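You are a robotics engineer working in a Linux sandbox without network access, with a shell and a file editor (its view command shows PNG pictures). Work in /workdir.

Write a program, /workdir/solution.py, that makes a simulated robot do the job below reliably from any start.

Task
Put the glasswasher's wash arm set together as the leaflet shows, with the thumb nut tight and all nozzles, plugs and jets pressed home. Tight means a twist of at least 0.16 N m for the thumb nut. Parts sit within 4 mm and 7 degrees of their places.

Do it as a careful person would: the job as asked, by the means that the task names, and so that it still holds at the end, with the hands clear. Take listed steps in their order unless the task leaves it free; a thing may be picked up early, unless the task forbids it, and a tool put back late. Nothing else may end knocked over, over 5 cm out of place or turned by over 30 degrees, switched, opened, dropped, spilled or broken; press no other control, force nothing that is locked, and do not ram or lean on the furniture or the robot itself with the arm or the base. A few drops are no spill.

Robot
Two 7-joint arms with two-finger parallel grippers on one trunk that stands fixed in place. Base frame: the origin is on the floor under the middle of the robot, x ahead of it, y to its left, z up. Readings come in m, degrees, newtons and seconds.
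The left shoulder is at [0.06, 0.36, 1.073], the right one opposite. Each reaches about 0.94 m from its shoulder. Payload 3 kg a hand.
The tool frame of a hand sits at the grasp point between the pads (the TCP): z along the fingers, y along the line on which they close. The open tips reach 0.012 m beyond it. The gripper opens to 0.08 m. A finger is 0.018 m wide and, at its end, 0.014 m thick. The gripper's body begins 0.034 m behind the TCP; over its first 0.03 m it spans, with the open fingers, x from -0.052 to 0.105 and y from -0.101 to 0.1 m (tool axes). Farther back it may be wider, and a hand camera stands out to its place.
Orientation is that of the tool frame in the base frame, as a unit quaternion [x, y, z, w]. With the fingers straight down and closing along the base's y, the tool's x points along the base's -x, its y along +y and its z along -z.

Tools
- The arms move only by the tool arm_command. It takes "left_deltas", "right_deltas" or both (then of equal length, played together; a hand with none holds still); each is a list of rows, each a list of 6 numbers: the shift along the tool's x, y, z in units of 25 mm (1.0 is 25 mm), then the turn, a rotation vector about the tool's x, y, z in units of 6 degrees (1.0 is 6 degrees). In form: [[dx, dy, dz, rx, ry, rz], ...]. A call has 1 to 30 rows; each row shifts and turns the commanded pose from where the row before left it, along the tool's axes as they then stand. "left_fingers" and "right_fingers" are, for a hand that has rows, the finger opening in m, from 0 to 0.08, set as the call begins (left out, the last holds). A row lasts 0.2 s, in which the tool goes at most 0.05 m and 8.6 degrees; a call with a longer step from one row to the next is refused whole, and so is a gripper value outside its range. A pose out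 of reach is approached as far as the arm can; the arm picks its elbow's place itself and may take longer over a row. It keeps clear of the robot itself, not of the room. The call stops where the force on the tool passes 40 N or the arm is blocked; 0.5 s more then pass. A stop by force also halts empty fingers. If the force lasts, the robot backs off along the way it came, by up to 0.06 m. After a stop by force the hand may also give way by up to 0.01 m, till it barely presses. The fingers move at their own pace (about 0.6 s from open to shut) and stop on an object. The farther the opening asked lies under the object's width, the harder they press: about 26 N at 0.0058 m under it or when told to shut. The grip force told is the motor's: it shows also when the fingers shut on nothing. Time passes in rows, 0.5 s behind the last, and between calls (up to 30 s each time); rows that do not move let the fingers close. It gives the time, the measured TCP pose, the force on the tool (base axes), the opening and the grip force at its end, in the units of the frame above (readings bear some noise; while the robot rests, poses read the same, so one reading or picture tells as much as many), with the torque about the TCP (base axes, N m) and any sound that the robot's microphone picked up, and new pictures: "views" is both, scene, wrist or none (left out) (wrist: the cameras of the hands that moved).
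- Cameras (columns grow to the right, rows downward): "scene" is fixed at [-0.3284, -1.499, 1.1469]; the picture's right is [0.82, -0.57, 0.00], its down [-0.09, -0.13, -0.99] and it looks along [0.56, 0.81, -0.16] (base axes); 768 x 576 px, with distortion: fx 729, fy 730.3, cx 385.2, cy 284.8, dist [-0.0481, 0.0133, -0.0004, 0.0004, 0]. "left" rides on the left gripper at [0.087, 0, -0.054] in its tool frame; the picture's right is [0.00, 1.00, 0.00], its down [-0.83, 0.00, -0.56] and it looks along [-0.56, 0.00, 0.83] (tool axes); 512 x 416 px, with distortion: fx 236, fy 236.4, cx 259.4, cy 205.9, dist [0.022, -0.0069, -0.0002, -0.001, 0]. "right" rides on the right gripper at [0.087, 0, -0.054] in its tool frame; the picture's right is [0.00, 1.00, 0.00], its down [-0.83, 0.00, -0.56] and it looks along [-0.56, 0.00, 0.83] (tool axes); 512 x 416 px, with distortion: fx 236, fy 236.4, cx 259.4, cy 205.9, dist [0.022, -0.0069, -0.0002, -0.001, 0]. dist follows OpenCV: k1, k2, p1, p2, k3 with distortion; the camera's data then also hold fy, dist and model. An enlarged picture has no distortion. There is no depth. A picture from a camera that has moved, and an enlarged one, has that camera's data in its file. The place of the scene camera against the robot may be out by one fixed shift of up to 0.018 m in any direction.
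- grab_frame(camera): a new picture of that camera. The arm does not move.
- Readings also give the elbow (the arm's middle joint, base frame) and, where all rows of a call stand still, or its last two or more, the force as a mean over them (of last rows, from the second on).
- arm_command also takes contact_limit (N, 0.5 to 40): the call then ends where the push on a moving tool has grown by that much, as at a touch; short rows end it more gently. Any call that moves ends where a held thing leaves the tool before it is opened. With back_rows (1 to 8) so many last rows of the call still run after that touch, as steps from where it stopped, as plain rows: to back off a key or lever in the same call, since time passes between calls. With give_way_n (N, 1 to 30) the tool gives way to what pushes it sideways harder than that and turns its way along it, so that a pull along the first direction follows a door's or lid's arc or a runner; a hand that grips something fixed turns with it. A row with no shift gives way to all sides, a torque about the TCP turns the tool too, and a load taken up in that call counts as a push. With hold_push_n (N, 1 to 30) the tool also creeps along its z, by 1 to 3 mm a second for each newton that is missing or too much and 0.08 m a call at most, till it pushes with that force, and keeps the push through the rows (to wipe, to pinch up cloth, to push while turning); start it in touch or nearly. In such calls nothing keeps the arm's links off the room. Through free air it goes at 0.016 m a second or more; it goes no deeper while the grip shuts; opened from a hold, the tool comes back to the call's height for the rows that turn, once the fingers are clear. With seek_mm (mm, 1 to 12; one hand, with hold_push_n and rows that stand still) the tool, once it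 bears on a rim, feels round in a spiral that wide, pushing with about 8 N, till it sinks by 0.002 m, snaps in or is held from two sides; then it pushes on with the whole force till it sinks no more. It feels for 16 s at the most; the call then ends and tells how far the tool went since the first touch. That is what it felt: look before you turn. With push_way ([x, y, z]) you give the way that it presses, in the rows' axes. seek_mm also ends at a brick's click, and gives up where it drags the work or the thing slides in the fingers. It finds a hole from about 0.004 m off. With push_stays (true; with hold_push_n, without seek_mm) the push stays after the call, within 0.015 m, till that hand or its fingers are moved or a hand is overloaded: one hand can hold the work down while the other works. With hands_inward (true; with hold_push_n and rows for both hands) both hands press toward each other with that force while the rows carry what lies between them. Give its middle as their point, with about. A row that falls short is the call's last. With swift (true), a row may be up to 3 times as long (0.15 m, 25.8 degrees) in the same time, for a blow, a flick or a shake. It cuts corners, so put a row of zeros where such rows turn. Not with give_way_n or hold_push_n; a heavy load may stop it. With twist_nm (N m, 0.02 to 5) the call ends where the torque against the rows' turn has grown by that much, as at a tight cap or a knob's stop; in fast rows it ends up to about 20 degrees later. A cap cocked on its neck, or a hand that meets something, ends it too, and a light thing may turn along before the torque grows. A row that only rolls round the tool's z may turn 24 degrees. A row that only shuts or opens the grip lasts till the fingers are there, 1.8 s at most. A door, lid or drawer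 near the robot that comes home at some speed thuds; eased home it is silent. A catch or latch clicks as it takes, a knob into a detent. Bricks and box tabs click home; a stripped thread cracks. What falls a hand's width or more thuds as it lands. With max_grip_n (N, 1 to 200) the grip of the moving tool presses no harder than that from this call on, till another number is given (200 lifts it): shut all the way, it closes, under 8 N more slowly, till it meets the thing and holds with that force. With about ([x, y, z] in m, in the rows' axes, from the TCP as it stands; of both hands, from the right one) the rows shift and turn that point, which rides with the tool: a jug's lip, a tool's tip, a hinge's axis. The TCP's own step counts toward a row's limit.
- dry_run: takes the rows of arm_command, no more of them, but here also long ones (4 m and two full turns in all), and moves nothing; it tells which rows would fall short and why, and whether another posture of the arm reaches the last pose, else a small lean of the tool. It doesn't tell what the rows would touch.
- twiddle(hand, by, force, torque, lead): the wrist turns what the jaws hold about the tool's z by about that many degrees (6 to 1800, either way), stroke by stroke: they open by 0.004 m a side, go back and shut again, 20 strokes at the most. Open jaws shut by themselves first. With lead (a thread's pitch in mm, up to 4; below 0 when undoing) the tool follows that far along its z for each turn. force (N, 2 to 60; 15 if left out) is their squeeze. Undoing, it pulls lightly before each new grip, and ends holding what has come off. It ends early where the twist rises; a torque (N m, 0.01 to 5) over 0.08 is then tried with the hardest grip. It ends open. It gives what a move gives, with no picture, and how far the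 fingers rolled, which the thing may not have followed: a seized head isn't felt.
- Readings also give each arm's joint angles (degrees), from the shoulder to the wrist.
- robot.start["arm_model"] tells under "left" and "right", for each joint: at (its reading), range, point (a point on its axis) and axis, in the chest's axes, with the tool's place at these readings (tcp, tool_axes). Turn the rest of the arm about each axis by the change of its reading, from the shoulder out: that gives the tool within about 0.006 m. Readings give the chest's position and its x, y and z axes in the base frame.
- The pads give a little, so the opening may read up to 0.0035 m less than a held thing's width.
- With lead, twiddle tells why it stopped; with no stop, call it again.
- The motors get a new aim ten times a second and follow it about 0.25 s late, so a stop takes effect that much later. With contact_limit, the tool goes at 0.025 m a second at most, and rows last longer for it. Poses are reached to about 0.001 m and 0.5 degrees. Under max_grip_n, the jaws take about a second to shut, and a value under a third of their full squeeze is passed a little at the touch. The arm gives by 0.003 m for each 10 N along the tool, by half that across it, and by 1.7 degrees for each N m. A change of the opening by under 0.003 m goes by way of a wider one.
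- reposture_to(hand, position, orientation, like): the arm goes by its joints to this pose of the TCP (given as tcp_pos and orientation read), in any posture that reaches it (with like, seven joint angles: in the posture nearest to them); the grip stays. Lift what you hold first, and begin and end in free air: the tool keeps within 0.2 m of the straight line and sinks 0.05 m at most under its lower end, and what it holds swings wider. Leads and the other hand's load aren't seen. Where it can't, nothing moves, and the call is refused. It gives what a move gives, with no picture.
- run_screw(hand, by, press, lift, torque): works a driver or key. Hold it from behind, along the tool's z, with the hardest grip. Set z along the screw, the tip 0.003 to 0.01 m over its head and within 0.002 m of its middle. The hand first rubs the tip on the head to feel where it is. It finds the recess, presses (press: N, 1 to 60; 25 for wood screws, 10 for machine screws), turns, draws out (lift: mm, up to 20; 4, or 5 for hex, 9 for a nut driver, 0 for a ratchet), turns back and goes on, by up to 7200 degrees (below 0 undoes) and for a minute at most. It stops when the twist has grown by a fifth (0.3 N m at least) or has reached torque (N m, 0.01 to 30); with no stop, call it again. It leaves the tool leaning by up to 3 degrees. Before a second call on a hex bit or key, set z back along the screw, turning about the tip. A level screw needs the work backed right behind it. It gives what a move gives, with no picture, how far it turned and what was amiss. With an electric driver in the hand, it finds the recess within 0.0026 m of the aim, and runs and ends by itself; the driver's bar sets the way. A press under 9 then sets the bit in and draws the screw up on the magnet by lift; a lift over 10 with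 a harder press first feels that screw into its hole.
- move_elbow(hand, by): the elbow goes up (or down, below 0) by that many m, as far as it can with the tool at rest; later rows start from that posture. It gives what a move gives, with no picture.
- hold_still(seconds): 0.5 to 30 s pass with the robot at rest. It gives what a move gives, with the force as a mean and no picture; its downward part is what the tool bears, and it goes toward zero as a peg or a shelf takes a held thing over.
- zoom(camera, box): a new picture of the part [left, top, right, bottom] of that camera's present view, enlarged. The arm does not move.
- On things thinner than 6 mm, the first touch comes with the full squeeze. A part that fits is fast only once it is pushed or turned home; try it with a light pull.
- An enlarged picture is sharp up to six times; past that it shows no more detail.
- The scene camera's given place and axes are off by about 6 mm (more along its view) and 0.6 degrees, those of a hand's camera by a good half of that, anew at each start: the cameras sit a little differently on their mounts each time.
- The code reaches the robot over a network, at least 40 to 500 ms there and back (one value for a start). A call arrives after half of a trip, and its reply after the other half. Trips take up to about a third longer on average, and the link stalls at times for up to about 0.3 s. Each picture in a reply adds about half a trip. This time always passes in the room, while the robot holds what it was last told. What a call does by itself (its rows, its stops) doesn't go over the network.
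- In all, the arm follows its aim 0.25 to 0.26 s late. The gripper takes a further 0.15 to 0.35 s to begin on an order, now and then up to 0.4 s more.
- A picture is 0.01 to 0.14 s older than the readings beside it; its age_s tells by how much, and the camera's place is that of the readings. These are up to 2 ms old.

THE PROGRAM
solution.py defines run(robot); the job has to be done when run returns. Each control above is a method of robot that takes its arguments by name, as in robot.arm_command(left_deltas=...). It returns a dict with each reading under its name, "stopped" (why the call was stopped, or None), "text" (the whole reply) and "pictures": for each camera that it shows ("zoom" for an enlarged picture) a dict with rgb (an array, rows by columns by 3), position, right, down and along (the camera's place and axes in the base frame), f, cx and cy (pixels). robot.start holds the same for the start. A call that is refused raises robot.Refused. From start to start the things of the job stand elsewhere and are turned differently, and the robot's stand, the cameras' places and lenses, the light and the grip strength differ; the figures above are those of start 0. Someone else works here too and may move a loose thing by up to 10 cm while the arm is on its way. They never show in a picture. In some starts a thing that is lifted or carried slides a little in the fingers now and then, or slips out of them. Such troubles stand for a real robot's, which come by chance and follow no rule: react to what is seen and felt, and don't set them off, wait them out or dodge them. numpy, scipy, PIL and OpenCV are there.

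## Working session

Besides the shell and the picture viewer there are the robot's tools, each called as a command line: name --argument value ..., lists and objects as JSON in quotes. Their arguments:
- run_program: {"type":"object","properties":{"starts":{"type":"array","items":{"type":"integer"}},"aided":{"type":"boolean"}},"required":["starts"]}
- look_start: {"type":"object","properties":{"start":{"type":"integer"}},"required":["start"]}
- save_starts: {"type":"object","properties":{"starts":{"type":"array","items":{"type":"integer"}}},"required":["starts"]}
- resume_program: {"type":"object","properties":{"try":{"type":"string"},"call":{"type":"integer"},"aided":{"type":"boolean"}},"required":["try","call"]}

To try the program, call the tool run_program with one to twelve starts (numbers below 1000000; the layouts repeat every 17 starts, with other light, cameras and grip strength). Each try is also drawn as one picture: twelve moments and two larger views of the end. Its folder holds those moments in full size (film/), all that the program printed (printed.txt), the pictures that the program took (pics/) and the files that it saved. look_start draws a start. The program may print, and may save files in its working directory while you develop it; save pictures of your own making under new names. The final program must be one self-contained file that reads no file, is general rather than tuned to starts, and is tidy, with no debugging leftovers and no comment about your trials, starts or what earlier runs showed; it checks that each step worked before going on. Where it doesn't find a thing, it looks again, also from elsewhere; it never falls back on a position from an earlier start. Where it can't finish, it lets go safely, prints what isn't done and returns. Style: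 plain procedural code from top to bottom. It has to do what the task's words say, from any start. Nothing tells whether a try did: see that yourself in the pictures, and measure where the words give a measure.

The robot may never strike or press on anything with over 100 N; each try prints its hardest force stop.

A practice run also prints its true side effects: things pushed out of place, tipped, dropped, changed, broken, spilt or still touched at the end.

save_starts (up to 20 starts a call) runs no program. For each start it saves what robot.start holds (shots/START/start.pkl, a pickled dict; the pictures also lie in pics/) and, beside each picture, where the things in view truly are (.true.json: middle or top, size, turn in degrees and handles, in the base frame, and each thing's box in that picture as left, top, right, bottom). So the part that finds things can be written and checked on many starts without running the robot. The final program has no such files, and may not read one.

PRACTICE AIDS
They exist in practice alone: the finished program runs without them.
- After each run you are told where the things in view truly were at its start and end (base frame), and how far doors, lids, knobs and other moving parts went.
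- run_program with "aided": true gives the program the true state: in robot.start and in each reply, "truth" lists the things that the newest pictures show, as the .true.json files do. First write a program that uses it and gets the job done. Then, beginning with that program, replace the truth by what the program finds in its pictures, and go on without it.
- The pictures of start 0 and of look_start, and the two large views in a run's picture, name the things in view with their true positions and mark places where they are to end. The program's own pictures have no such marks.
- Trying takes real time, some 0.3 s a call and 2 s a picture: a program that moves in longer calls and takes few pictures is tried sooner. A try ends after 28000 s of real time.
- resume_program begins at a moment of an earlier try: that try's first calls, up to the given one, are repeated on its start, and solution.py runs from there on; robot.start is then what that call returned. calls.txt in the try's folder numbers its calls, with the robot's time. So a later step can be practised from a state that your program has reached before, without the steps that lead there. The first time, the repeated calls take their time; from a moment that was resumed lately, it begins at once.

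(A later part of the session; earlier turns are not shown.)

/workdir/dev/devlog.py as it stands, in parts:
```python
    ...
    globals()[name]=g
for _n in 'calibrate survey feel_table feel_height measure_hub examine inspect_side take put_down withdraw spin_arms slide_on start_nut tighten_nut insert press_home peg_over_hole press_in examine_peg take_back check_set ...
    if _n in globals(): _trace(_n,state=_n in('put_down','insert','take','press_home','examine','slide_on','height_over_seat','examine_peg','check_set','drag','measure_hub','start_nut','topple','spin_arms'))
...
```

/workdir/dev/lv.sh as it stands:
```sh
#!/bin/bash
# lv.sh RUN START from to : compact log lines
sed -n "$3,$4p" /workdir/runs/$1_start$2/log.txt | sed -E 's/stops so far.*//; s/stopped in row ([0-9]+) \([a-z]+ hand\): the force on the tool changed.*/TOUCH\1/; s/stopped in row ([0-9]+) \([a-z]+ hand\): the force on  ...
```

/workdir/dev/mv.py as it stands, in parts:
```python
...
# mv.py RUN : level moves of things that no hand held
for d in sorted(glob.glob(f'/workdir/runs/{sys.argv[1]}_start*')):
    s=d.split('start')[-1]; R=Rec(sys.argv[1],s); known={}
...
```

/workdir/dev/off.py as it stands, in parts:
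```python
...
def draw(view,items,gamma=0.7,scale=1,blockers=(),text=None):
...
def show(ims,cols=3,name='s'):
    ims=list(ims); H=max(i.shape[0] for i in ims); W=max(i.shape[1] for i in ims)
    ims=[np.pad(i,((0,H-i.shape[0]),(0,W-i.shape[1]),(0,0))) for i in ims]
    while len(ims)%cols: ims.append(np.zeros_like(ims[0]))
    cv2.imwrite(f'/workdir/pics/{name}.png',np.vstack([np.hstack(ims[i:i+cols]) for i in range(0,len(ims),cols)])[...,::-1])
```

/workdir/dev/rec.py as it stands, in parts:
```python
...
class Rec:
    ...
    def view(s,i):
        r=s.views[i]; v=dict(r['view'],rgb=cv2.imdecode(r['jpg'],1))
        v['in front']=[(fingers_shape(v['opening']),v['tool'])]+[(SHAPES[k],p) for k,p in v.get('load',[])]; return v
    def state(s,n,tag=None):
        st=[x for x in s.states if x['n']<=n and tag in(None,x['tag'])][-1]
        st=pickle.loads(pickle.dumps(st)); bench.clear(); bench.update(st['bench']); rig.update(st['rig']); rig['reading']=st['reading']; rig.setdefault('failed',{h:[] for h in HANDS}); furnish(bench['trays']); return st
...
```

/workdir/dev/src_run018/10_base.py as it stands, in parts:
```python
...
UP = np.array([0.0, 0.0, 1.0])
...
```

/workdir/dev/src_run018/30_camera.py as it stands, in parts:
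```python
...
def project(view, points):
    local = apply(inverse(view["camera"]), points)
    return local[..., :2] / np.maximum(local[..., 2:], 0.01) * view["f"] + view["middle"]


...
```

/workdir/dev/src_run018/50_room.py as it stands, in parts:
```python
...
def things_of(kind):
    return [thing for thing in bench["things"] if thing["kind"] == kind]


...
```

run_program --starts '[68,71,72,74,75,77,78,79,80,81,83]'

```text
start 68: the program ran to its end; ended at 1206 s after 562 calls; force stops 0; side effects: none; picture: runs/019_start68/film.png
truly, at the start (base frame, m): spindle hub middle [0.661, -0.055, 0.787], turned 34.0 degrees; intake strainer middle [0.855, 0.247, 0.75], turned 2.0 degrees; bearing ring middle [0.626, 0.432, 0.744], turned -178.0 degrees; bearing ring middle [0.474, 0.189, 0.744], turned 14.0 degrees; wash arm middle [0.571, 0.384, 0.767], turned -100.0 degrees; rinse arm middle [0.522, -0.036, 0.747], turned -89.0 degrees; thumb nut middle [0.754, 0.288, 0.758], turned 165.0 degrees; wash nozzle middle [0.6, -0.196, 0.752], turned -45.0 degrees; wash nozzle middle [0.548, -0.371, 0.756], turned 87.0 degrees; wash nozzle middle [0.565, -0.405, 0.756], turned -89.0 degrees; wash nozzle middle [0.875, -0.356, 0.752], turned 99.0 degrees; wash nozzle middle [0.511, -0.428, 0.756], turned -43.0 degrees; wash nozzle middle [0.718, -0.371, 0.756], turned -43.0 degrees; flushing plug middle [0.693, -0.206, 0.751], turned -31.0 degrees; flushing plug middle [0.499, -0.188, 0.751], turned -36.0 degrees; rinse jet middle [0.727, -0.435, 0.755], turned 135.0 degrees
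truly, at the end (base frame, m): spindle hub middle [0.661, -0.055, 0.787], turned 34.0 degrees; intake strainer middle [0.661, -0.055, 0.762], turned 48.0 degrees; bearing ring middle [0.661, -0.055, 0.816], turned 66.0 degrees; bearing ring middle [0.661, -0.055, 0.778], turned -61.0 degrees; wash arm middle [0.661, -0.055, 0.795], turned -51.0 degrees; rinse arm middle [0.661, -0.055, 0.805], turned -143.0 degrees; thumb nut middle [0.661, -0.055, 0.835], turned -129.0 degrees; wash nozzle middle [0.687, -0.086, 0.801], turned 23.0 degrees; wash nozzle middle [0.617, -0.002, 0.8], turned 126.0 degrees; wash nozzle middle [0.705, -0.109, 0.801], turned -6.0 degrees; wash nozzle middle [0.723, -0.131, 0.8], turned -155.0 degrees; wash nozzle middle [0.599, 0.02, 0.801], turned 25.0 degrees; wash nozzle middle [0.636, -0.024, 0.801], turned -94.0 degrees; flushing plug middle [0.744, -0.156, 0.8], turned 8.0 degrees; flushing plug middle [0.578, 0.045, 0.8], turned 33.0 degrees; rinse jet middle [0.708, -0.02, 0.815], turned 157.0 degrees
Trouble: the fingers did not get hold of the ring.
The wash arm set is together.

start 71: the program ran to its end; ended at 1280 s after 598 calls; force stops 0; side effects: none; picture: runs/019_start71/film.png
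truly, at the start (base frame, m): spindle hub middle [0.593, 0.063, 0.787], turned 15.0 degrees; intake strainer middle [0.705, 0.285, 0.754], turned -90.0 degrees; bearing ring middle [0.582, 0.322, 0.748], turned 147.0 degrees; bearing ring middle [0.457, 0.098, 0.744], turned 93.0 degrees; wash arm middle [0.517, 0.376, 0.767], turned -123.0 degrees; rinse arm middle [0.536, 0.2, 0.752], turned -4.0 degrees; thumb nut middle [0.444, -0.077, 0.754], turned -117.0 degrees; wash nozzle middle [0.75, -0.431, 0.752], turned -122.0 degrees; wash nozzle middle [0.678, -0.296, 0.756], turned -138.0 degrees; wash nozzle middle [0.459, -0.362, 0.756], turned -66.0 degrees; wash nozzle middle [0.539, -0.229, 0.756], turned 145.0 degrees; wash nozzle middle [0.616, -0.143, 0.756], turned 50.0 degrees; wash nozzle middle [0.512, -0.142, 0.756], turned 42.0 degrees; flushing plug middle [0.471, -0.235, 0.755], turned 135.0 degrees; flushing plug middle [0.466, -0.173, 0.755], turned 73.0 degrees; rinse jet middle [0.418, -0.411, 0.751], turned -2.0 degrees
truly, at the end (base frame, m): spindle hub middle [0.593, 0.063, 0.787], turned 15.0 degrees; intake strainer middle [0.593, 0.063, 0.762], turned -60.0 degrees; bearing ring middle [0.593, 0.063, 0.816], turned 113.0 degrees; bearing ring middle [0.593, 0.063, 0.778], turned 93.0 degrees; wash arm middle [0.594, 0.063, 0.795], turned 0.0 degrees; rinse arm middle [0.593, 0.063, 0.805], turned -91.0 degrees; thumb nut middle [0.593, 0.063, 0.835], turned -22.0 degrees; wash nozzle middle [0.692, 0.062, 0.801], turned -138.0 degrees; wash nozzle middle [0.663, 0.062, 0.8], turned -174.0 degrees; wash nozzle middle [0.495, 0.063, 0.801], turned -109.0 degrees; wash nozzle middle [0.525, 0.063, 0.801], turned 101.0 degrees; wash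 nozzle middle [0.554, 0.063, 0.801], turned -12.0 degrees; wash nozzle middle [0.634, 0.062, 0.801], turned 145.0 degrees; flushing plug middle [0.723, 0.062, 0.8], turned -150.0 degrees; flushing plug middle [0.463, 0.063, 0.8], turned 57.0 degrees; rinse jet middle [0.594, 0.121, 0.815], turned 58.0 degrees
The wash arm set is together.

start 72: the program ran to its end; ended at 1430 s after 702 calls; force stops 0; side effects: none; picture: runs/019_start72/film.png
truly, at the start (base frame, m): spindle hub middle [0.608, -0.043, 0.787], turned -101.0 degrees; intake strainer middle [0.467, -0.003, 0.75], turned 88.0 degrees; bearing ring middle [0.671, -0.18, 0.744], turned -23.0 degrees; bearing ring middle [0.401, -0.019, 0.744], turned 68.0 degrees; wash arm middle [0.648, 0.328, 0.767], turned 174.0 degrees; rinse arm middle [0.519, 0.247, 0.756], turned -177.0 degrees; thumb nut middle [0.5, 0.111, 0.758], turned 78.0 degrees; wash nozzle middle [0.416, -0.192, 0.752], turned -124.0 degrees; wash nozzle middle [0.372, -0.53, 0.752], turned -69.0 degrees; wash nozzle middle [0.832, -0.336, 0.752], turned -4.0 degrees; wash nozzle middle [0.429, -0.152, 0.752], turned 49.0 degrees; wash nozzle middle [0.533, -0.431, 0.756], turned -43.0 degrees; wash nozzle middle [0.574, -0.584, 0.752], turned 92.0 degrees; flushing plug middle [0.612, -0.258, 0.751], turned 97.0 degrees; flushing plug middle [0.584, -0.51, 0.755], turned -115.0 degrees; rinse jet middle [0.379, -0.067, 0.751], turned 32.0 degrees
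truly, at the end (base frame, m): spindle hub middle [0.607, -0.043, 0.787], turned -101.0 degrees; intake strainer middle [0.607, -0.042, 0.762], turned 58.0 degrees; bearing ring middle [0.607, -0.043, 0.778], turned 39.0 degrees; bearing ring middle [0.607, -0.042, 0.816], turned 15.0 degrees; wash arm middle [0.607, -0.043, 0.795], turned 128.0 degrees; rinse arm middle [0.607, -0.043, 0.805], turned 38.0 degrees; thumb nut middle [0.607, -0.043, 0.835], turned 175.0 degrees; wash nozzle middle [0.631, -0.074, 0.8], turned -102.0 degrees; wash nozzle middle [0.649, -0.098, 0.801], turned 45.0 degrees; wash nozzle middle [0.582, -0.011, 0.801], turned -136.0 degrees; wash nozzle middle [0.547, 0.035, 0.801], turned 177.0 degrees; wash nozzle middle [0.565, 0.012, 0.801], turned -7.0 degrees; wash nozzle middle [0.666, -0.12, 0.801], turned -155.0 degrees; flushing plug middle [0.528, 0.06, 0.8], turned 118.0 degrees; flushing plug middle [0.686, -0.146, 0.8], turned -35.0 degrees; rinse jet middle [0.561, -0.078, 0.815], turned 10.0 degrees
Trouble: the rinse arm has slipped out of the fingers.
Trouble: the nozzle is not where it was.
The wash arm set is together.

start 74: the program ran to its end; ended at 1136 s after 577 calls; force stops 0; side effects: none; picture: runs/019_start74/film.png
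truly, at the start (base frame, m): spindle hub middle [0.564, 0.064, 0.787], turned -67.0 degrees; intake strainer middle [0.603, 0.544, 0.75], turned -40.0 degrees; bearing ring middle [0.41, 0.137, 0.744], turned 9.0 degrees; bearing ring middle [0.671, 0.315, 0.748], turned 83.0 degrees; wash arm middle [0.474, 0.33, 0.765], turned 73.0 degrees; rinse arm middle [0.69, 0.358, 0.76], turned 15.0 degrees; thumb nut middle [0.597, 0.235, 0.758], turned 161.0 degrees; wash nozzle middle [0.652, -0.222, 0.756], turned 107.0 degrees; wash nozzle middle [0.392, 0.054, 0.752], turned 53.0 degrees; wash nozzle middle [0.659, -0.156, 0.756], turned 102.0 degrees; wash nozzle middle [0.494, -0.151, 0.756], turned -164.0 degrees; wash nozzle middle [0.569, -0.344, 0.756], turned 81.0 degrees; wash nozzle middle [0.357, -0.244, 0.752], turned -68.0 degrees; flushing plug middle [0.424, -0.294, 0.755], turned -54.0 degrees; flushing plug middle [0.375, -0.15, 0.751], turned 72.0 degrees; rinse jet middle [0.517, -0.083, 0.751], turned -124.0 degrees
truly, at the end (base frame, m): spindle hub middle [0.564, 0.065, 0.787], turned -67.0 degrees; intake strainer middle [0.564, 0.065, 0.762], turned -100.0 degrees; bearing ring middle [0.564, 0.065, 0.816], turned 65.0 degrees; wash arm middle [0.565, 0.064, 0.795], turned -153.0 degrees; rinse arm middle [0.564, 0.065, 0.805], turned -63.0 degrees; thumb nut middle [0.564, 0.065, 0.835], turned -117.0 degrees; wash nozzle middle [0.503, 0.033, 0.801], turned -120.0 degrees; wash nozzle middle [0.477, 0.02, 0.801], turned 123.0 degrees; wash nozzle middle [0.529, 0.046, 0.801], turned 175.0 degrees; wash nozzle middle [0.652, 0.109, 0.801], turned -118.0 degrees; wash nozzle middle [0.626, 0.096, 0.8], turned -73.0 degrees; flushing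 plug middle [0.449, 0.006, 0.8], turned 77.0 degrees; flushing plug middle [0.681, 0.123, 0.799], turned -81.0 degrees; rinse jet middle [0.591, 0.013, 0.815], turned -80.0 degrees; rinse jet middle [0.613, -0.032, 0.814], turned -53.0 degrees; rinse jet middle [0.538, 0.116, 0.814], turned 8.0 degrees
Trouble: the nozzle is not where it was.
The wash arm set is together.

start 75: the program ran to its end; ended at 1361 s after 645 calls; force stops 0; side effects: none; picture: runs/019_start75/film.png
truly, at the start (base frame, m): spindle hub middle [0.458, 0.098, 0.787], turned -92.0 degrees; intake strainer middle [0.57, 0.372, 0.754], turned 69.0 degrees; bearing ring middle [0.319, 0.036, 0.744], turned 138.0 degrees; bearing ring middle [0.398, 0.232, 0.744], turned -173.0 degrees; wash arm middle [0.506, 0.575, 0.764], turned 43.0 degrees; rinse arm middle [0.425, 0.327, 0.758], turned -76.0 degrees; thumb nut middle [0.321, 0.253, 0.754], turned -85.0 degrees; wash nozzle middle [0.428, -0.174, 0.756], turned -78.0 degrees; wash nozzle middle [0.263, -0.098, 0.752], turned 177.0 degrees; wash nozzle middle [0.338, -0.164, 0.756], turned -166.0 degrees; wash nozzle middle [0.331, -0.013, 0.752], turned 124.0 degrees; wash nozzle middle [0.532, -0.111, 0.756], turned 163.0 degrees; wash nozzle middle [0.262, -0.242, 0.752], turned -76.0 degrees; flushing plug middle [0.329, -0.084, 0.755], turned 123.0 degrees; flushing plug middle [0.327, -0.307, 0.755], turned 62.0 degrees; rinse jet middle [0.373, -0.028, 0.751], turned -30.0 degrees
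truly, at the end (base frame, m): spindle hub middle [0.458, 0.098, 0.787], turned -92.0 degrees; intake strainer middle [0.458, 0.099, 0.762], turned -66.0 degrees; bearing ring middle [0.458, 0.098, 0.816], turned 28.0 degrees; bearing ring middle [0.458, 0.098, 0.778], turned -111.0 degrees; wash arm middle [0.458, 0.098, 0.795], turned -64.0 degrees; rinse arm middle [0.458, 0.098, 0.805], turned -154.0 degrees; thumb nut middle [0.458, 0.098, 0.835], turned -30.0 degrees; wash nozzle middle [0.476, 0.063, 0.801], turned -24.0 degrees; wash nozzle middle [0.489, 0.037, 0.8], turned -111.0 degrees; wash nozzle middle [0.427, 0.16, 0.801], turned -123.0 degrees; wash nozzle middle [0.44, 0.134, 0.801], turned 79.0 degrees; wash nozzle middle [0.502, 0.011, 0.801], turned -44.0 degrees; wash nozzle middle [0.414, 0.186, 0.801], turned 12.0 degrees; flushing plug middle [0.516, -0.018, 0.8], turned 165.0 degrees; flushing plug middle [0.4, 0.215, 0.799], turned 164.0 degrees; rinse jet middle [0.361, 0.05, 0.815], turned -63.0 degrees
The left arm keeps its posture here: it found no way there; nothing moved.
The left arm keeps its posture here: it found no way there; nothing moved.
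The left arm keeps its posture here: it found no way there; nothing moved.
Trouble: the left hand was stopped on its way (out of reach).
The left arm keeps its posture here: it found no way there; nothing moved.
The left arm keeps its posture here: it found no way there; nothing moved.
The left arm keeps its posture here: it found no way there; nothing moved.
Trouble: the left hand was stopped on its way (out of reach).
The left arm keeps its posture here: it found no way there; nothing moved.
The left arm keeps its posture here: it found no way there; nothing moved.
The left arm keeps its posture here: it found no way there; nothing moved.
Trouble: the left hand was stopped on its way (out of reach).
The wash arm set is together.

start 77: the program ran to its end; ended at 1691 s after 769 calls; force stops 0; side effects: none; picture: runs/019_start77/film.png
truly, at the start (base frame, m): spindle hub middle [0.66, 0.05, 0.787], turned -90.0 degrees; intake strainer middle [0.631, 0.179, 0.75], turned -105.0 degrees; bearing ring middle [0.485, 0.119, 0.744], turned 99.0 degrees; bearing ring middle [0.541, 0.082, 0.744], turned -114.0 degrees; wash arm middle [0.698, 0.512, 0.765], turned -138.0 degrees; rinse arm middle [0.642, 0.318, 0.755], turned 21.0 degrees; thumb nut middle [0.725, 0.195, 0.754], turned 5.0 degrees; wash nozzle middle [0.764, -0.048, 0.752], turned -67.0 degrees; wash nozzle middle [0.559, -0.367, 0.756], turned -61.0 degrees; wash nozzle middle [0.502, -0.174, 0.756], turned 5.0 degrees; wash nozzle middle [0.483, -0.037, 0.752], turned -55.0 degrees; wash nozzle middle [0.772, -0.147, 0.756], turned -172.0 degrees; wash nozzle middle [0.535, -0.293, 0.756], turned 110.0 degrees; flushing plug middle [0.78, -0.286, 0.755], turned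 0.0 degrees; flushing plug middle [0.666, -0.063, 0.751], turned -134.0 degrees; rinse jet middle [0.678, -0.428, 0.751], turned 72.0 degrees
truly, at the end (base frame, m): spindle hub middle [0.66, 0.05, 0.787], turned -90.0 degrees; intake strainer middle [0.66, 0.049, 0.762], turned 89.0 degrees; bearing ring middle [0.66, 0.05, 0.816], turned 34.0 degrees; wash arm middle [0.66, 0.05, 0.795], turned 75.0 degrees; rinse arm middle [0.66, 0.05, 0.805], turned 163.0 degrees; thumb nut middle [0.66, 0.05, 0.835], turned 147.0 degrees; wash nozzle middle [0.649, 0.012, 0.801], turned -26.0 degrees; wash nozzle middle [0.686, 0.145, 0.801], turned -17.0 degrees; wash nozzle middle [0.678, 0.117, 0.801], turned 19.0 degrees; wash nozzle middle [0.67, 0.089, 0.801], turned -54.0 degrees; wash nozzle middle [0.641, -0.016, 0.801], turned -98.0 degrees; wash nozzle middle [0.634, -0.044, 0.801], turned 126.0 degrees; flushing plug middle [0.625, -0.075, 0.799], turned -17.0 degrees; flushing plug middle [0.694, 0.176, 0.8], turned 48.0 degrees; rinse jet middle [0.763, 0.019, 0.814], turned -168.0 degrees; rinse jet middle [0.557, 0.081, 0.815], turned -96.0 degrees
Trouble: the plug did not go into its hole.
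The wash arm set is together.

start 78: the program ran to its end; ended at 1097 s after 484 calls; force stops 0; side effects: none; picture: runs/019_start78/film.png
truly, at the start (base frame, m): spindle hub middle [0.453, 0.019, 0.787], turned -179.0 degrees; intake strainer middle [0.604, 0.209, 0.754], turned 147.0 degrees; bearing ring middle [0.315, 0.247, 0.744], turned -105.0 degrees; bearing ring middle [0.519, 0.247, 0.748], turned -153.0 degrees; wash arm middle [0.47, 0.479, 0.761], turned -167.0 degrees; rinse arm middle [0.505, 0.317, 0.759], turned 0.0 degrees; thumb nut middle [0.372, 0.144, 0.754], turned 25.0 degrees; wash nozzle middle [0.505, -0.284, 0.756], turned 121.0 degrees; wash nozzle middle [0.597, -0.121, 0.752], turned 12.0 degrees; wash nozzle middle [0.477, -0.514, 0.752], turned -145.0 degrees; wash nozzle middle [0.404, -0.474, 0.752], turned 42.0 degrees; wash nozzle middle [0.484, -0.231, 0.756], turned 112.0 degrees; wash nozzle middle [0.627, -0.383, 0.756], turned 177.0 degrees; flushing plug middle [0.34, -0.137, 0.751], turned -165.0 degrees; flushing plug middle [0.555, -0.129, 0.751], turned 77.0 degrees; rinse jet middle [0.536, -0.091, 0.751], turned 71.0 degrees
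truly, at the end (base frame, m): spindle hub middle [0.453, 0.019, 0.787], turned -179.0 degrees; intake strainer middle [0.452, 0.019, 0.762], turned 171.0 degrees; bearing ring middle [0.453, 0.018, 0.816], turned 174.0 degrees; bearing ring middle [0.453, 0.019, 0.778], turned 175.0 degrees; wash arm middle [0.453, 0.018, 0.795], turned 145.0 degrees; rinse arm middle [0.453, 0.018, 0.805], turned -127.0 degrees; thumb nut middle [0.453, 0.019, 0.835], turned 68.0 degrees; wash nozzle middle [0.51, -0.021, 0.801], turned -158.0 degrees; wash nozzle middle [0.486, -0.005, 0.801], turned 95.0 degrees; wash nozzle middle [0.373, 0.074, 0.801], turned -42.0 degrees; wash nozzle middle [0.534, -0.038, 0.801], turned 158.0 degrees; wash nozzle middle [0.42, 0.041, 0.801], turned 80.0 degrees; wash nozzle middle [0.397, 0.058, 0.801], turned -36.0 degrees; flushing plug middle [0.56, -0.056, 0.8], turned -110.0 degrees; flushing plug middle [0.347, 0.092, 0.8], turned 148.0 degrees; rinse jet middle [0.418, -0.028, 0.815], turned 48.0 degrees
The wash arm set is together.

start 79: the program ran to its end; ended at 1474 s after 643 calls; force stops 0; side effects: none; picture: runs/019_start79/film.png
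truly, at the start (base frame, m): spindle hub middle [0.459, 0.065, 0.787], turned 96.0 degrees; intake strainer middle [0.62, 0.258, 0.754], turned 94.0 degrees; bearing ring middle [0.328, 0.041, 0.744], turned -100.0 degrees; bearing ring middle [0.382, 0.444, 0.748], turned -78.0 degrees; wash arm middle [0.558, 0.495, 0.767], turned -164.0 degrees; rinse arm middle [0.55, 0.406, 0.757], turned 0.0 degrees; thumb nut middle [0.503, 0.249, 0.758], turned -13.0 degrees; wash nozzle middle [0.652, -0.217, 0.756], turned 95.0 degrees; wash nozzle middle [0.355, -0.246, 0.756], turned -161.0 degrees; wash nozzle middle [0.399, -0.354, 0.756], turned -153.0 degrees; wash nozzle middle [0.6, 0.071, 0.752], turned 140.0 degrees; wash nozzle middle [0.4, -0.061, 0.747], turned -5.0 degrees; wash nozzle middle [0.559, -0.228, 0.756], turned 118.0 degrees; flushing plug middle [0.417, -0.214, 0.755], turned -93.0 degrees; flushing plug middle [0.55, -0.371, 0.755], turned -165.0 degrees; rinse jet middle [0.601, -0.04, 0.751], turned 143.0 degrees
truly, at the end (base frame, m): spindle hub middle [0.459, 0.065, 0.787], turned 96.0 degrees; intake strainer middle [0.46, 0.065, 0.762], turned 154.0 degrees; bearing ring middle [0.459, 0.065, 0.778], turned -113.0 degrees; bearing ring middle [0.459, 0.065, 0.816], turned 172.0 degrees; wash arm middle [0.459, 0.065, 0.795], turned 129.0 degrees; rinse arm middle [0.459, 0.064, 0.805], turned -139.0 degrees; thumb nut middle [0.459, 0.065, 0.835], turned 64.0 degrees; wash nozzle middle [0.502, 0.011, 0.801], turned 165.0 degrees; wash nozzle middle [0.415, 0.118, 0.801], turned -61.0 degrees; wash nozzle middle [0.52, -0.011, 0.8], turned -118.0 degrees; wash nozzle middle [0.433, 0.096, 0.801], turned 99.0 degrees; wash nozzle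 middle [0.397, 0.141, 0.801], turned -85.0 degrees; wash nozzle middle [0.484, 0.034, 0.801], turned -174.0 degrees; flushing plug middle [0.54, -0.036, 0.8], turned -40.0 degrees; flushing plug middle [0.377, 0.166, 0.8], turned -98.0 degrees; rinse jet middle [0.502, 0.103, 0.815], turned 155.0 degrees
Trouble: the nozzle is not where it was.
The wash arm set is together.

start 80: the program ran to its end; ended at 1921 s after 833 calls; force stops 0; side effects: none; picture: runs/019_start80/film.png
truly, at the start (base frame, m): spindle hub middle [0.499, -0.065, 0.787], turned -91.0 degrees; intake strainer middle [0.622, 0.22, 0.754], turned -104.0 degrees; bearing ring middle [0.352, -0.077, 0.744], turned -179.0 degrees; wash arm middle [0.38, 0.285, 0.764], turned -71.0 degrees; rinse arm middle [0.469, 0.164, 0.759], turned 91.0 degrees; thumb nut middle [0.36, 0.053, 0.754], turned -109.0 degrees; wash nozzle middle [0.427, -0.399, 0.756], turned 100.0 degrees; wash nozzle middle [0.475, -0.394, 0.756], turned 136.0 degrees; wash nozzle middle [0.575, -0.205, 0.752], turned -152.0 degrees; wash nozzle middle [0.573, -0.317, 0.756], turned 96.0 degrees; wash nozzle middle [0.659, -0.467, 0.756], turned -70.0 degrees; wash nozzle middle [0.466, -0.548, 0.752], turned 162.0 degrees; flushing plug middle [0.376, -0.17, 0.751], turned 25.0 degrees; flushing plug middle [0.624, -0.153, 0.751], turned 92.0 degrees; rinse jet middle [0.458, -0.244, 0.755], turned -48.0 degrees; rinse jet middle [0.766, -0.304, 0.751], turned 24.0 degrees
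truly, at the end (base frame, m): spindle hub middle [0.498, -0.066, 0.787], turned -91.0 degrees; intake strainer middle [0.497, -0.065, 0.762], turned -73.0 degrees; bearing ring middle [0.498, -0.066, 0.778], turned -100.0 degrees; bearing ring middle [0.498, -0.066, 0.816], turned 153.0 degrees; wash arm middle [0.498, -0.065, 0.795], turned 98.0 degrees; rinse arm middle [0.498, -0.065, 0.805], turned 7.0 degrees; thumb nut middle [0.498, -0.066, 0.835], turned -139.0 degrees; wash nozzle middle [0.507, -0.134, 0.8], turned 154.0 degrees; wash nozzle middle [0.492, -0.026, 0.801], turned 33.0 degrees; wash nozzle middle [0.503, -0.105, 0.801], turned -146.0 degrees; wash nozzle middle [0.484, 0.032, 0.8], turned 43.0 degrees; wash nozzle middle [0.488, 0.003, 0.801], turned -32.0 degrees; wash nozzle middle [0.511, -0.163, 0.801], turned -117.0 degrees; flushing plug middle [0.515, -0.194, 0.8], turned 18.0 degrees; flushing plug middle [0.48, 0.063, 0.8], turned 158.0 degrees; rinse jet middle [0.555, -0.058, 0.815], turned -102.0 degrees
Trouble: the ring is not on the spindle.
Trouble: the rinse arm is not on the spindle.
Trouble: the wash arm is not where it was.
Trouble: the nozzle is not where it was.
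Trouble: the fingers met something on their way down.
The wash arm set is together.

start 81: the program ran to its end; ended at 1482 s after 624 calls; force stops 0; side effects: none; picture: runs/019_start81/film.png
truly, at the start (base frame, m): spindle hub middle [0.606, 0.101, 0.787], turned 173.0 degrees; intake strainer middle [0.453, 0.103, 0.75], turned 90.0 degrees; bearing ring middle [0.428, 0.029, 0.744], turned -52.0 degrees; bearing ring middle [0.554, 0.247, 0.748], turned 70.0 degrees; wash arm middle [0.603, 0.507, 0.764], turned 13.0 degrees; rinse arm middle [0.363, 0.284, 0.751], turned 90.0 degrees; thumb nut middle [0.575, 0.315, 0.758], turned -94.0 degrees; wash nozzle middle [0.616, -0.449, 0.752], turned -47.0 degrees; wash nozzle middle [0.534, -0.049, 0.752], turned 92.0 degrees; wash nozzle middle [0.519, -0.012, 0.752], turned -157.0 degrees; wash nozzle middle [0.412, -0.07, 0.752], turned 37.0 degrees; wash nozzle middle [0.555, -0.207, 0.756], turned -141.0 degrees; wash nozzle middle [0.78, -0.229, 0.747], turned 116.0 degrees; flushing plug middle [0.401, -0.313, 0.755], turned -145.0 degrees; flushing plug middle [0.676, -0.457, 0.751], turned -115.0 degrees; rinse jet middle [0.566, -0.313, 0.755], turned 130.0 degrees
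truly, at the end (base frame, m): spindle hub middle [0.605, 0.101, 0.787], turned 173.0 degrees; intake strainer middle [0.605, 0.101, 0.762], turned 90.0 degrees; bearing ring middle [0.605, 0.101, 0.816], turned -82.0 degrees; bearing ring middle [0.605, 0.1, 0.778], turned 69.0 degrees; wash arm middle [0.605, 0.101, 0.795], turned -62.0 degrees; rinse arm middle [0.604, 0.101, 0.805], turned -153.0 degrees; thumb nut middle [0.605, 0.101, 0.835], turned -9.0 degrees; wash nozzle middle [0.651, 0.014, 0.801], turned 41.0 degrees; wash nozzle middle [0.587, 0.137, 0.801], turned 152.0 degrees; wash nozzle middle [0.624, 0.065, 0.801], turned -100.0 degrees; wash nozzle middle [0.637, 0.04, 0.8], turned 49.0 degrees; wash nozzle middle [0.573, 0.162, 0.8], turned -56.0 degrees; wash nozzle middle [0.56, 0.188, 0.801], turned -134.0 degrees; flushing plug middle [0.665, -0.014, 0.8], turned -87.0 degrees; flushing plug middle [0.545, 0.216, 0.8], turned -28.0 degrees; rinse jet middle [0.509, 0.051, 0.815], turned 155.0 degrees
Trouble: the rinse arm is not where it was.
The wash arm set is together.

start 83: the program ran to its end; ended at 1131 s after 575 calls; force stops 0; side effects: none; picture: runs/019_start83/film.png
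truly, at the start (base frame, m): spindle hub middle [0.414, -0.035, 0.787], turned -68.0 degrees; intake strainer middle [0.658, 0.219, 0.754], turned 101.0 degrees; bearing ring middle [0.55, 0.269, 0.748], turned -84.0 degrees; bearing ring middle [0.567, -0.034, 0.744], turned -23.0 degrees; wash arm middle [0.536, 0.474, 0.764], turned 131.0 degrees; rinse arm middle [0.555, 0.317, 0.759], turned 0.0 degrees; thumb nut middle [0.58, 0.216, 0.758], turned 29.0 degrees; wash nozzle middle [0.626, -0.191, 0.756], turned -102.0 degrees; wash nozzle middle [0.667, -0.394, 0.756], turned 124.0 degrees; wash nozzle middle [0.782, -0.434, 0.752], turned -11.0 degrees; wash nozzle middle [0.481, -0.311, 0.756], turned -77.0 degrees; wash nozzle middle [0.566, 0.026, 0.752], turned -144.0 degrees; wash nozzle middle [0.55, -0.122, 0.752], turned -51.0 degrees; flushing plug middle [0.355, -0.206, 0.751], turned -70.0 degrees; flushing plug middle [0.605, -0.112, 0.751], turned 172.0 degrees; rinse jet middle [0.562, -0.448, 0.751], turned 148.0 degrees
truly, at the end (base frame, m): spindle hub middle [0.414, -0.035, 0.787], turned -68.0 degrees; intake strainer middle [0.414, -0.034, 0.762], turned 131.0 degrees; bearing ring middle [0.414, -0.035, 0.816], turned -159.0 degrees; bearing ring middle [0.414, -0.035, 0.778], turned -6.0 degrees; wash arm middle [0.414, -0.035, 0.795], turned 140.0 degrees; rinse arm middle [0.414, -0.035, 0.805], turned -130.0 degrees; thumb nut middle [0.414, -0.035, 0.835], turned 91.0 degrees; wash nozzle middle [0.361, 0.01, 0.801], turned -39.0 degrees; wash nozzle middle [0.339, 0.028, 0.801], turned 130.0 degrees; wash nozzle middle [0.489, -0.097, 0.801], turned 86.0 degrees; wash nozzle middle [0.467, -0.079, 0.801], turned 36.0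 degrees; wash nozzle middle [0.445, -0.06, 0.801], turned -107.0 degrees; wash nozzle middle [0.383, -0.009, 0.802], turned 61.0 degrees; flushing plug middle [0.314, 0.049, 0.8], turned 11.0 degrees; flushing plug middle [0.514, -0.118, 0.799], turned -108.0 degrees; rinse jet middle [0.483, 0.048, 0.815], turned 170.0 degrees
The wash arm set is together.
```

```bash
cd /workdir; cp -r src dev/src_run019; cat > dev/fin.py <<'E'
from rec import *
import glob
P=[]
for d in sorted(glob.glob(f'/workdir/runs/{sys.argv[1]}_start*'),key=lambda d:int(d.split('start')[1])):
    s=d.split('start')[1]; R=Rec(sys.argv[1],s); i=[f for f in R.fits if f['who']=='check_set']
    i=i[-1]['ids'][-1]+1 if i else max(R.views); v=R.view(i); R.state(99999); hub=things_of('hub')[0]['place']
    c=project(v,hub[:3,3]+0.05*UP); x,y=np.clip(c.astype(int)-[200,170],0,[512-400,416-320])
    im=np.ascontiguousarray(draw(v,[],scale=1,text='')[::-1,::-1][y:y+320,x:x+400]); cv2.putText(im,s,(5,20),0,0.7,(255,0,0),2); P.append(im)
show(P,4)
E
cd dev; python3 fin.py 019; grep -h "check_set ring" ../runs/019_*/log.txt | grep -o "s=[0-9.]*" | tr '\n' ' '; python3 dips.py 019
```

```text
s=0.61 s=0.70 s=0.59 s=0.67 s=0.88 s=0.70 s=0.71 s=0.64 s=0.61 s=0.64 s=0.85 r 40 first 22 / 23 all 23 / 24
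r 58 first 19 / 22 all 22 / 25
r 69 first 22 / 22 all 22 / 22
r 98 first 15 / 22 all 22 / 32
r 108 first 14 / 22 all 22 / 32
r 130 first 11 / 24 all 23 / 47
```

View /workdir/pics/s.png

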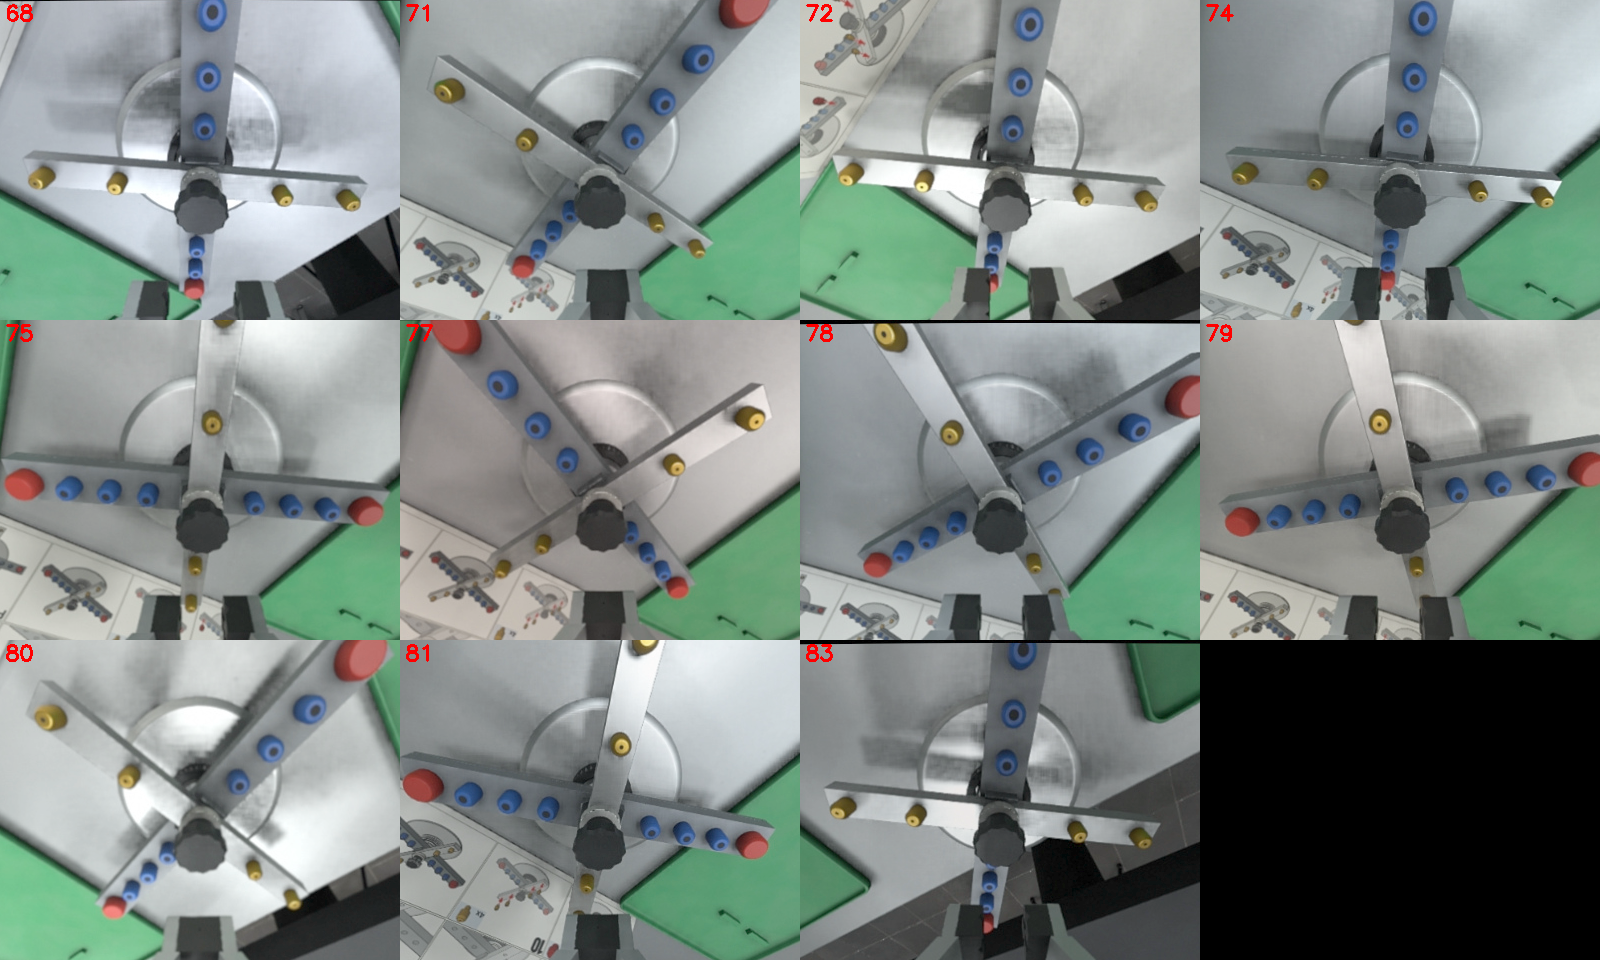

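```bash
cd /workdir; for d in runs/019_*; do echo $d snaps $(grep "^ *#" $d/log.txt | grep -c "heard.*snap") $(grep -E "^ *#.*twiddle" $d/log.txt | tail -1 | grep -oE "T\[[^]]*\]|the twist[^;.]*[0-9.]+ N m[^;]{0,60}" | head -2| tr '\n' ' '); done; grep -E "^ *#.*twiddle" runs/019_start68/log.txt | tail -1 | cut -c1-700; grep -n TROUBLE runs/019_*/log.txt | cut -c10-140; ls runs/019_start68
```

```text
runs/019_start68 snaps 12 T[-0.04, 0.03, -0.04]
runs/019_start71 snaps 12 T[-0.03, -0.04, 0.05]
runs/019_start72 snaps 12 T[0.02, 0.01, 0.02]
runs/019_start74 snaps 12 T[0.01, 0.01, -0.02]
runs/019_start75 snaps 12 T[-0.01, -0.01, -0.05]
runs/019_start77 snaps 12 T[0.01, 0.01, -0.02]
runs/019_start78 snaps 12 T[-0.02, 0.02, -0.03]
runs/019_start79 snaps 12 T[-0.01, 0.02, -0.05]
runs/019_start80 snaps 12 T[-0.01, 0.01, 0.02]
runs/019_start81 snaps 12 T[0.0, 0.02, 0.01]
runs/019_start83 snaps 12 T[0.0, 0.01, 0.03]
  #227 t=567.0 twiddle hand=right by=1500 force=20 torque=0.25 lead=1.25 | r p[661.2, -54.8, 840.8] F[-0.3, 0.0, -0.1] T[-0.04, 0.03, -0.04] w51.0 g0.0 q[25, 39, 2, 97, -1, 44, 33] the twist at the wrist rose to the torque asked for fingers rolled: 852.0 strokes: 7 stopped: the twist at the wrist rose to the torque asked for
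start68/log.txt:224:  !! TROUBLE take the fingers did not get hold of the ring
start72/log.txt:196:  !! TROUBLE put_down the rinse arm has slipped out of the fingers
start72/log.txt:376:   !! TROUBLE examine the nozzle is not where it was
start74/log.txt:312:   !! TROUBLE examine the nozzle is not where it was
start75/log.txt:628:  !! TROUBLE insert the left hand was stopped on its way (out of reach)
start75/log.txt:642:  !! TROUBLE put_down the left hand was stopped on its way (out of reach)
start75/log.txt:655:  !! TROUBLE put_down the left hand was stopped on its way (out of reach)
start77/log.txt:827:  !! TROUBLE insert the plug did not go into its hole
start79/log.txt:301:   !! TROUBLE examine the nozzle is not where it was
start80/log.txt:133:  !! TROUBLE slide_on the ring is not on the spindle
start80/log.txt:295:  !! TROUBLE slide_on the rinse arm is not on the spindle
start80/log.txt:376:  !! TROUBLE slide_on the wash arm is not where it was
start80/log.txt:612:   !! TROUBLE examine the nozzle is not where it was
start80/log.txt:1482:  !! TROUBLE take the fingers met something on their way down
start81/log.txt:276:   !! TROUBLE examine the rinse arm is not where it was
calls.txt
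film
film.png
log.txt
pics
printed.txt
rec.pkl
solution.py
```

```bash
cd /workdir; grep -hE "^ *#.*twiddle" runs/019_*/log.txt | grep -c "rose to the torque"; dev/lv.sh 019 75 596 675 q | grep -v "fit " | cut -c1-170
```

```text
11
  > let_go left
   #334 n=2 fingers=0.0225 | l p[451.8,451.8,759.2] F[-0.2,-0.3,0.4] w22.8 g0.0 q[-4,24,-14,141,58,42,-161] 
   #335 n=13 cl=6 | l p[452.7,452.8,819.8] F[1.4,0.9,-0.7] w22.8 g0.0 q[-3,14,-18,145,49,45,-152] 
 < best_spin ((3.6283,left,P[454.0,438.8,760.4]z[0.001,0.454,-0.891]y-90.1),0) 0.2s
 > take left <nozzle [454.0,461.1,751.9]> P[454.0,438.8,760.4]z[0.001,0.454,-0.891]y-90.1
  #336 n=26 fingers=0.0239 | l p[453.8,437.3,814.9] F[0.6,-0.6,0.0] w23.7 g0.1 q[33,37,-29,123,160,-30,-63] 
  > examine <nozzle [454.0,461.1,751.9]> (v80)
  < examine True 1.1s
  #338 n=2 | l p[452.9,439.7,790.4] F[-0.6,-0.1,0.0] w23.7 g0.0 q[31,39,-25,123,156,-28,-58] 
  #339 n=2 | l p[452.4,441.1,784.0] F[0.4,0.2,1.2] w23.7 g0.1 q[30,40,-25,122,155,-27,-57] 
  #340 n=5 cl=5 | l p[451.8,439.9,760.7] F[0.3,0.2,0.0] w23.7 g0.0 q[27,42,-19,122,147,-26,-48] 
  #341 n=1 fingers=0.0 | l p[451.8,439.9,760.7] F[-0.9,0.3,-0.2] w13.8 g30.8 q[27,42,-19,122,147,-26,-48] 
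  #343 n=4 | l p[451.7,439.6,794.0] F[0.2,0.6,-0.3] w13.8 g31.0 q[26,37,-18,124,146,-30,-49] 
 < best_spin ((2.1297,<wash arm [458.1,97.8,782.4]>,P[529.4,30.6,788.4]z[0.0,0,1.0]y91.7),0) 0.1s
 > insert left <wash arm [458.1,97.8,782.4]> P[529.4,30.6,788.4]z[0.0,0,1.0]y91.7
  #344 n=28 | l p[472.5,326.3,841.5] F[-0.1,0.8,0.5] w13.8 g30.9 q[-6,26,15,121,164,-33,-117]  left hand out of reach,approached as far as the arm can: row 8 (row 8: join
  > unwind left
   #345 n=9 | l p[462.6,333.7,853.0] F[-1.1,0.2,-0.1] w13.8 g30.9 q[-8,23,17,124,164,-33,-121]  left hand out of reach,approached as far as the arm can: row 1 (row 1: joi
   REFUSED reposture_to it found no way there; nothing moved
   #346 n=10 | l p[462.2,335.9,858.3] F[-0.1,0.5,0.1] w13.8 g30.6 q[-9,22,18,124,164,-32,-122]  left hand out of reach,approached as far as the arm can: row 1 (row 1: joi
   REFUSED reposture_to it found no way there; nothing moved
   #347 n=12 | l p[460.7,342.3,864.5] F[-0.4,0.8,-0.1] w13.8 g31.2 q[-11,21,19,125,165,-32,-124]  left hand out of reach,approached as far as the arm can: row 1 (row 1: j
   REFUSED reposture_to it found no way there; nothing moved
  #348 n=20 | l p[461.4,339.8,863.5] F[-0.6,0.1,-0.9] w13.8 g31.2 q[-11,21,19,125,165,-32,-125]  left hand out of reach,approached as far as the arm can: row 1 (row 1: jo
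  !! TROUBLE insert the left hand was stopped on its way (out of reach)
> withdraw
 #349 n=6 cl=12 | l p[459.8,339.7,867.7] F[0.3,-0.8,0.6] w13.8 g31.4 q[-12,20,19,125,165,-33,-125]  left hand out of reach,approached as far as the arm can: row 1 (row 1:
 > put_down left
  < best_resting_place (P[459.3,357.6,759.9]z[-0.232,-0.401,-0.886]y60.0,P[448.1,337.8,751.9]z[0.498,0.867,0.0]y150.1) 0.2s
  #350 n=21 | l p[458.6,351.8,820.9] F[0.2,-0.2,-0.2] w13.3 g31.6 q[-66,49,70,132,126,-33,-208]  left hand out of reach,approached as far as the arm can: row 14 (row 14: 
  > unwind left
   #351 n=11 | l p[402.6,401.6,929.3] F[0.3,-0.2,0.5] w13.3 g30.6 q[-95,18,91,139,160,-33,-209]  left hand out of reach,approached as far as the arm can: row 5 (row 5: jo
   REFUSED reposture_to it found no way there; nothing moved
   #352 n=8 | l p[405.0,401.8,934.4] F[-0.5,-0.1,-0.7] w13.3 g31.0 q[-97,18,93,139,161,-33,-208]  left hand out of reach,approached as far as the arm can: row 1 (row 1: j
   REFUSED reposture_to it found no way there; nothing moved
   #353 n=10 | l p[405.1,403.2,935.4] F[1.0,-1.1,-0.3] w13.3 g30.5 q[-97,18,93,139,161,-33,-208]  left hand out of reach,approached as far as the arm can: row 1 (row 1: j
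   REFUSED reposture_to it found no way there; nothing moved
  #354 n=12 | l p[414.1,395.6,909.5] F[0.0,0.6,0.0] w13.3 g30.7 q[-88,29,87,140,147,-33,-210]  left hand out of reach,approached as far as the arm can: row 3 (row 3: join
  !! TROUBLE put_down the left hand was stopped on its way (out of reach)
> withdraw
 > put_down left
  < best_resting_place (P[454.0,408.9,759.9]z[0,-0.463,-0.886]y90.0,P[454.2,386.2,751.9]z[-0.002,1.0,0.0]y-179.9) 0.2s
  #355 n=6 | l p[418.4,396.6,894.0] F[0.3,-0.4,0.3] w13.3 g31.2 q[-86,34,85,140,140,-32,-210]  left hand out of reach,approached as far as the arm can: row 1 (row 1: join
  > unwind left
   #356 n=9 | l p[407.5,405.4,914.8] F[0.2,0.0,-0.5] w13.3 g30.9 q[-93,28,90,141,148,-33,-209]  left hand out of reach,approached as far as the arm can: row 2 (row 2: joi
   REFUSED reposture_to it found no way there; nothing moved
   #357 n=8 | l p[410.4,404.2,921.9] F[0.6,-1.9,0.3] w13.3 g30.7 q[-94,27,91,140,149,-33,-207]  left hand out of reach,approached as far as the arm can: row 1 (row 1: joi
   REFUSED reposture_to it found no way there; nothing moved
   #358 n=10 | l p[410.0,406.5,924.8] F[0.0,0.5,0.1] w13.3 g31.0 q[-94,26,92,140,151,-33,-209]  left hand out of reach,approached as far as the arm can: row 1 (row 1: joi
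   REFUSED reposture_to it found no way there; nothing moved
  #359 n=7 | l p[419.0,405.1,900.9] F[-0.3,-0.7,0.0] w13.3 g31.3 q[-89,33,86,140,142,-32,-210]  left hand out of reach,approached as far as the arm can: row 2 (row 2: joi
  !! TROUBLE put_down the left hand was stopped on its way (out of reach)
> withdraw
 > put_down left
  < best_resting_place (P[454.2,413.4,759.9]z[0.0,0.463,-0.886]y-90.0,P[454.0,436.1,751.9]z[0.002,-1.0,0.0]y0.1) 0.2s
  #360 n=20 | l p[453.4,413.5,799.7] F[0.2,-0.5,-0.4] w13.3 g31.1 q[36,40,-28,121,161,-31,-60] 
  #361 n=5 cl=6 | l p[452.3,413.6,767.7] F[0.6,-0.1,0.6] w13.3 g30.6 q[32,43,-22,121,154,-29,-51] 
  #362 n=11 cl=2.5 | l p[453.2,414.3,761.5] F[-0.5,-0.1,1.5] w13.3 g31.1 q[30,43,-19,121,150,-29,-47] TOUCH9
  > let_go left
   #363 n=2 fingers=0.0223 | l p[453.2,414.3,761.5] F[0.4,-0.2,-0.3] w22.8 g0.0 q[30,43,-19,121,150,-29,-47] 
   #364 n=13 cl=6 | l p[452.1,414.0,820.2] F[-0.1,-1.3,-0.8] w22.8 g0.1 q[34,35,-25,123,156,-33,-57] 
> survey
 #365 n=14 | l p[448.8,398.0,912.0] F[-0.1,0.2,-0.9] w22.8 g0.1 q[36,14,-32,130,164,-33,-96]  left hand out of reach,approached as far as the arm can: row 4 (row 4: joint
 > unwind left
  #366 n=10 | l p[435.3,406.5,930.3] F[0.5,-0.8,-0.2] w22.8 g0.2 q[33,7,-30,134,162,-33,-106]  left hand out of reach,approached as far as the arm can: row 2 (row 2: join
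  #367reposture_to hand=left position=(0.33,0.47,1.0704) orientation=(0.0,1.0,0.0,0.0) like=(0,-36,0,150,0,65) | l p[329.4,470.2,1070.6] F[0.1,-0.3,-0.6] w22.8 g0.1 q[-10
 #368 n=6 | l p[445.8,352.7,1151.6] F[0.3,-0.5,0.2] w22.8 g0.1 q[0,-25,1,130,0,84,1] 
 #369 n=8 | r p[450.2,-256.1,1148.2] F[-0.9,0.1,0.4] w19.9 g0.0 q[0,-22,11,128,6,84,9] 
 #374 n=8 | l p[426.8,99.1,1151.2] F[0.8,0.1,-1.0] w22.8 g0.1 q[10,-16,20,121,10,82,28] 
 #379 n=8 | l p[444.6,352.9,1152.7] F[0.2,0.2,-0.2] w22.8 g0.0 q[0,-25,1,131,0,84,1] 
 #384 n=8 | r p[422.1,-2.7,1154.4] F[0.3,-0.7,-0.5] w19.9 g0.0 q[11,-6,30,110,9,82,39] 
 #389 n=8 | r p[443.5,-258.6,1154.6] F[-0.6,-0.7,-0.1] w19.9 g0.1 q[1,-23,10,128,6,85,10] 
```

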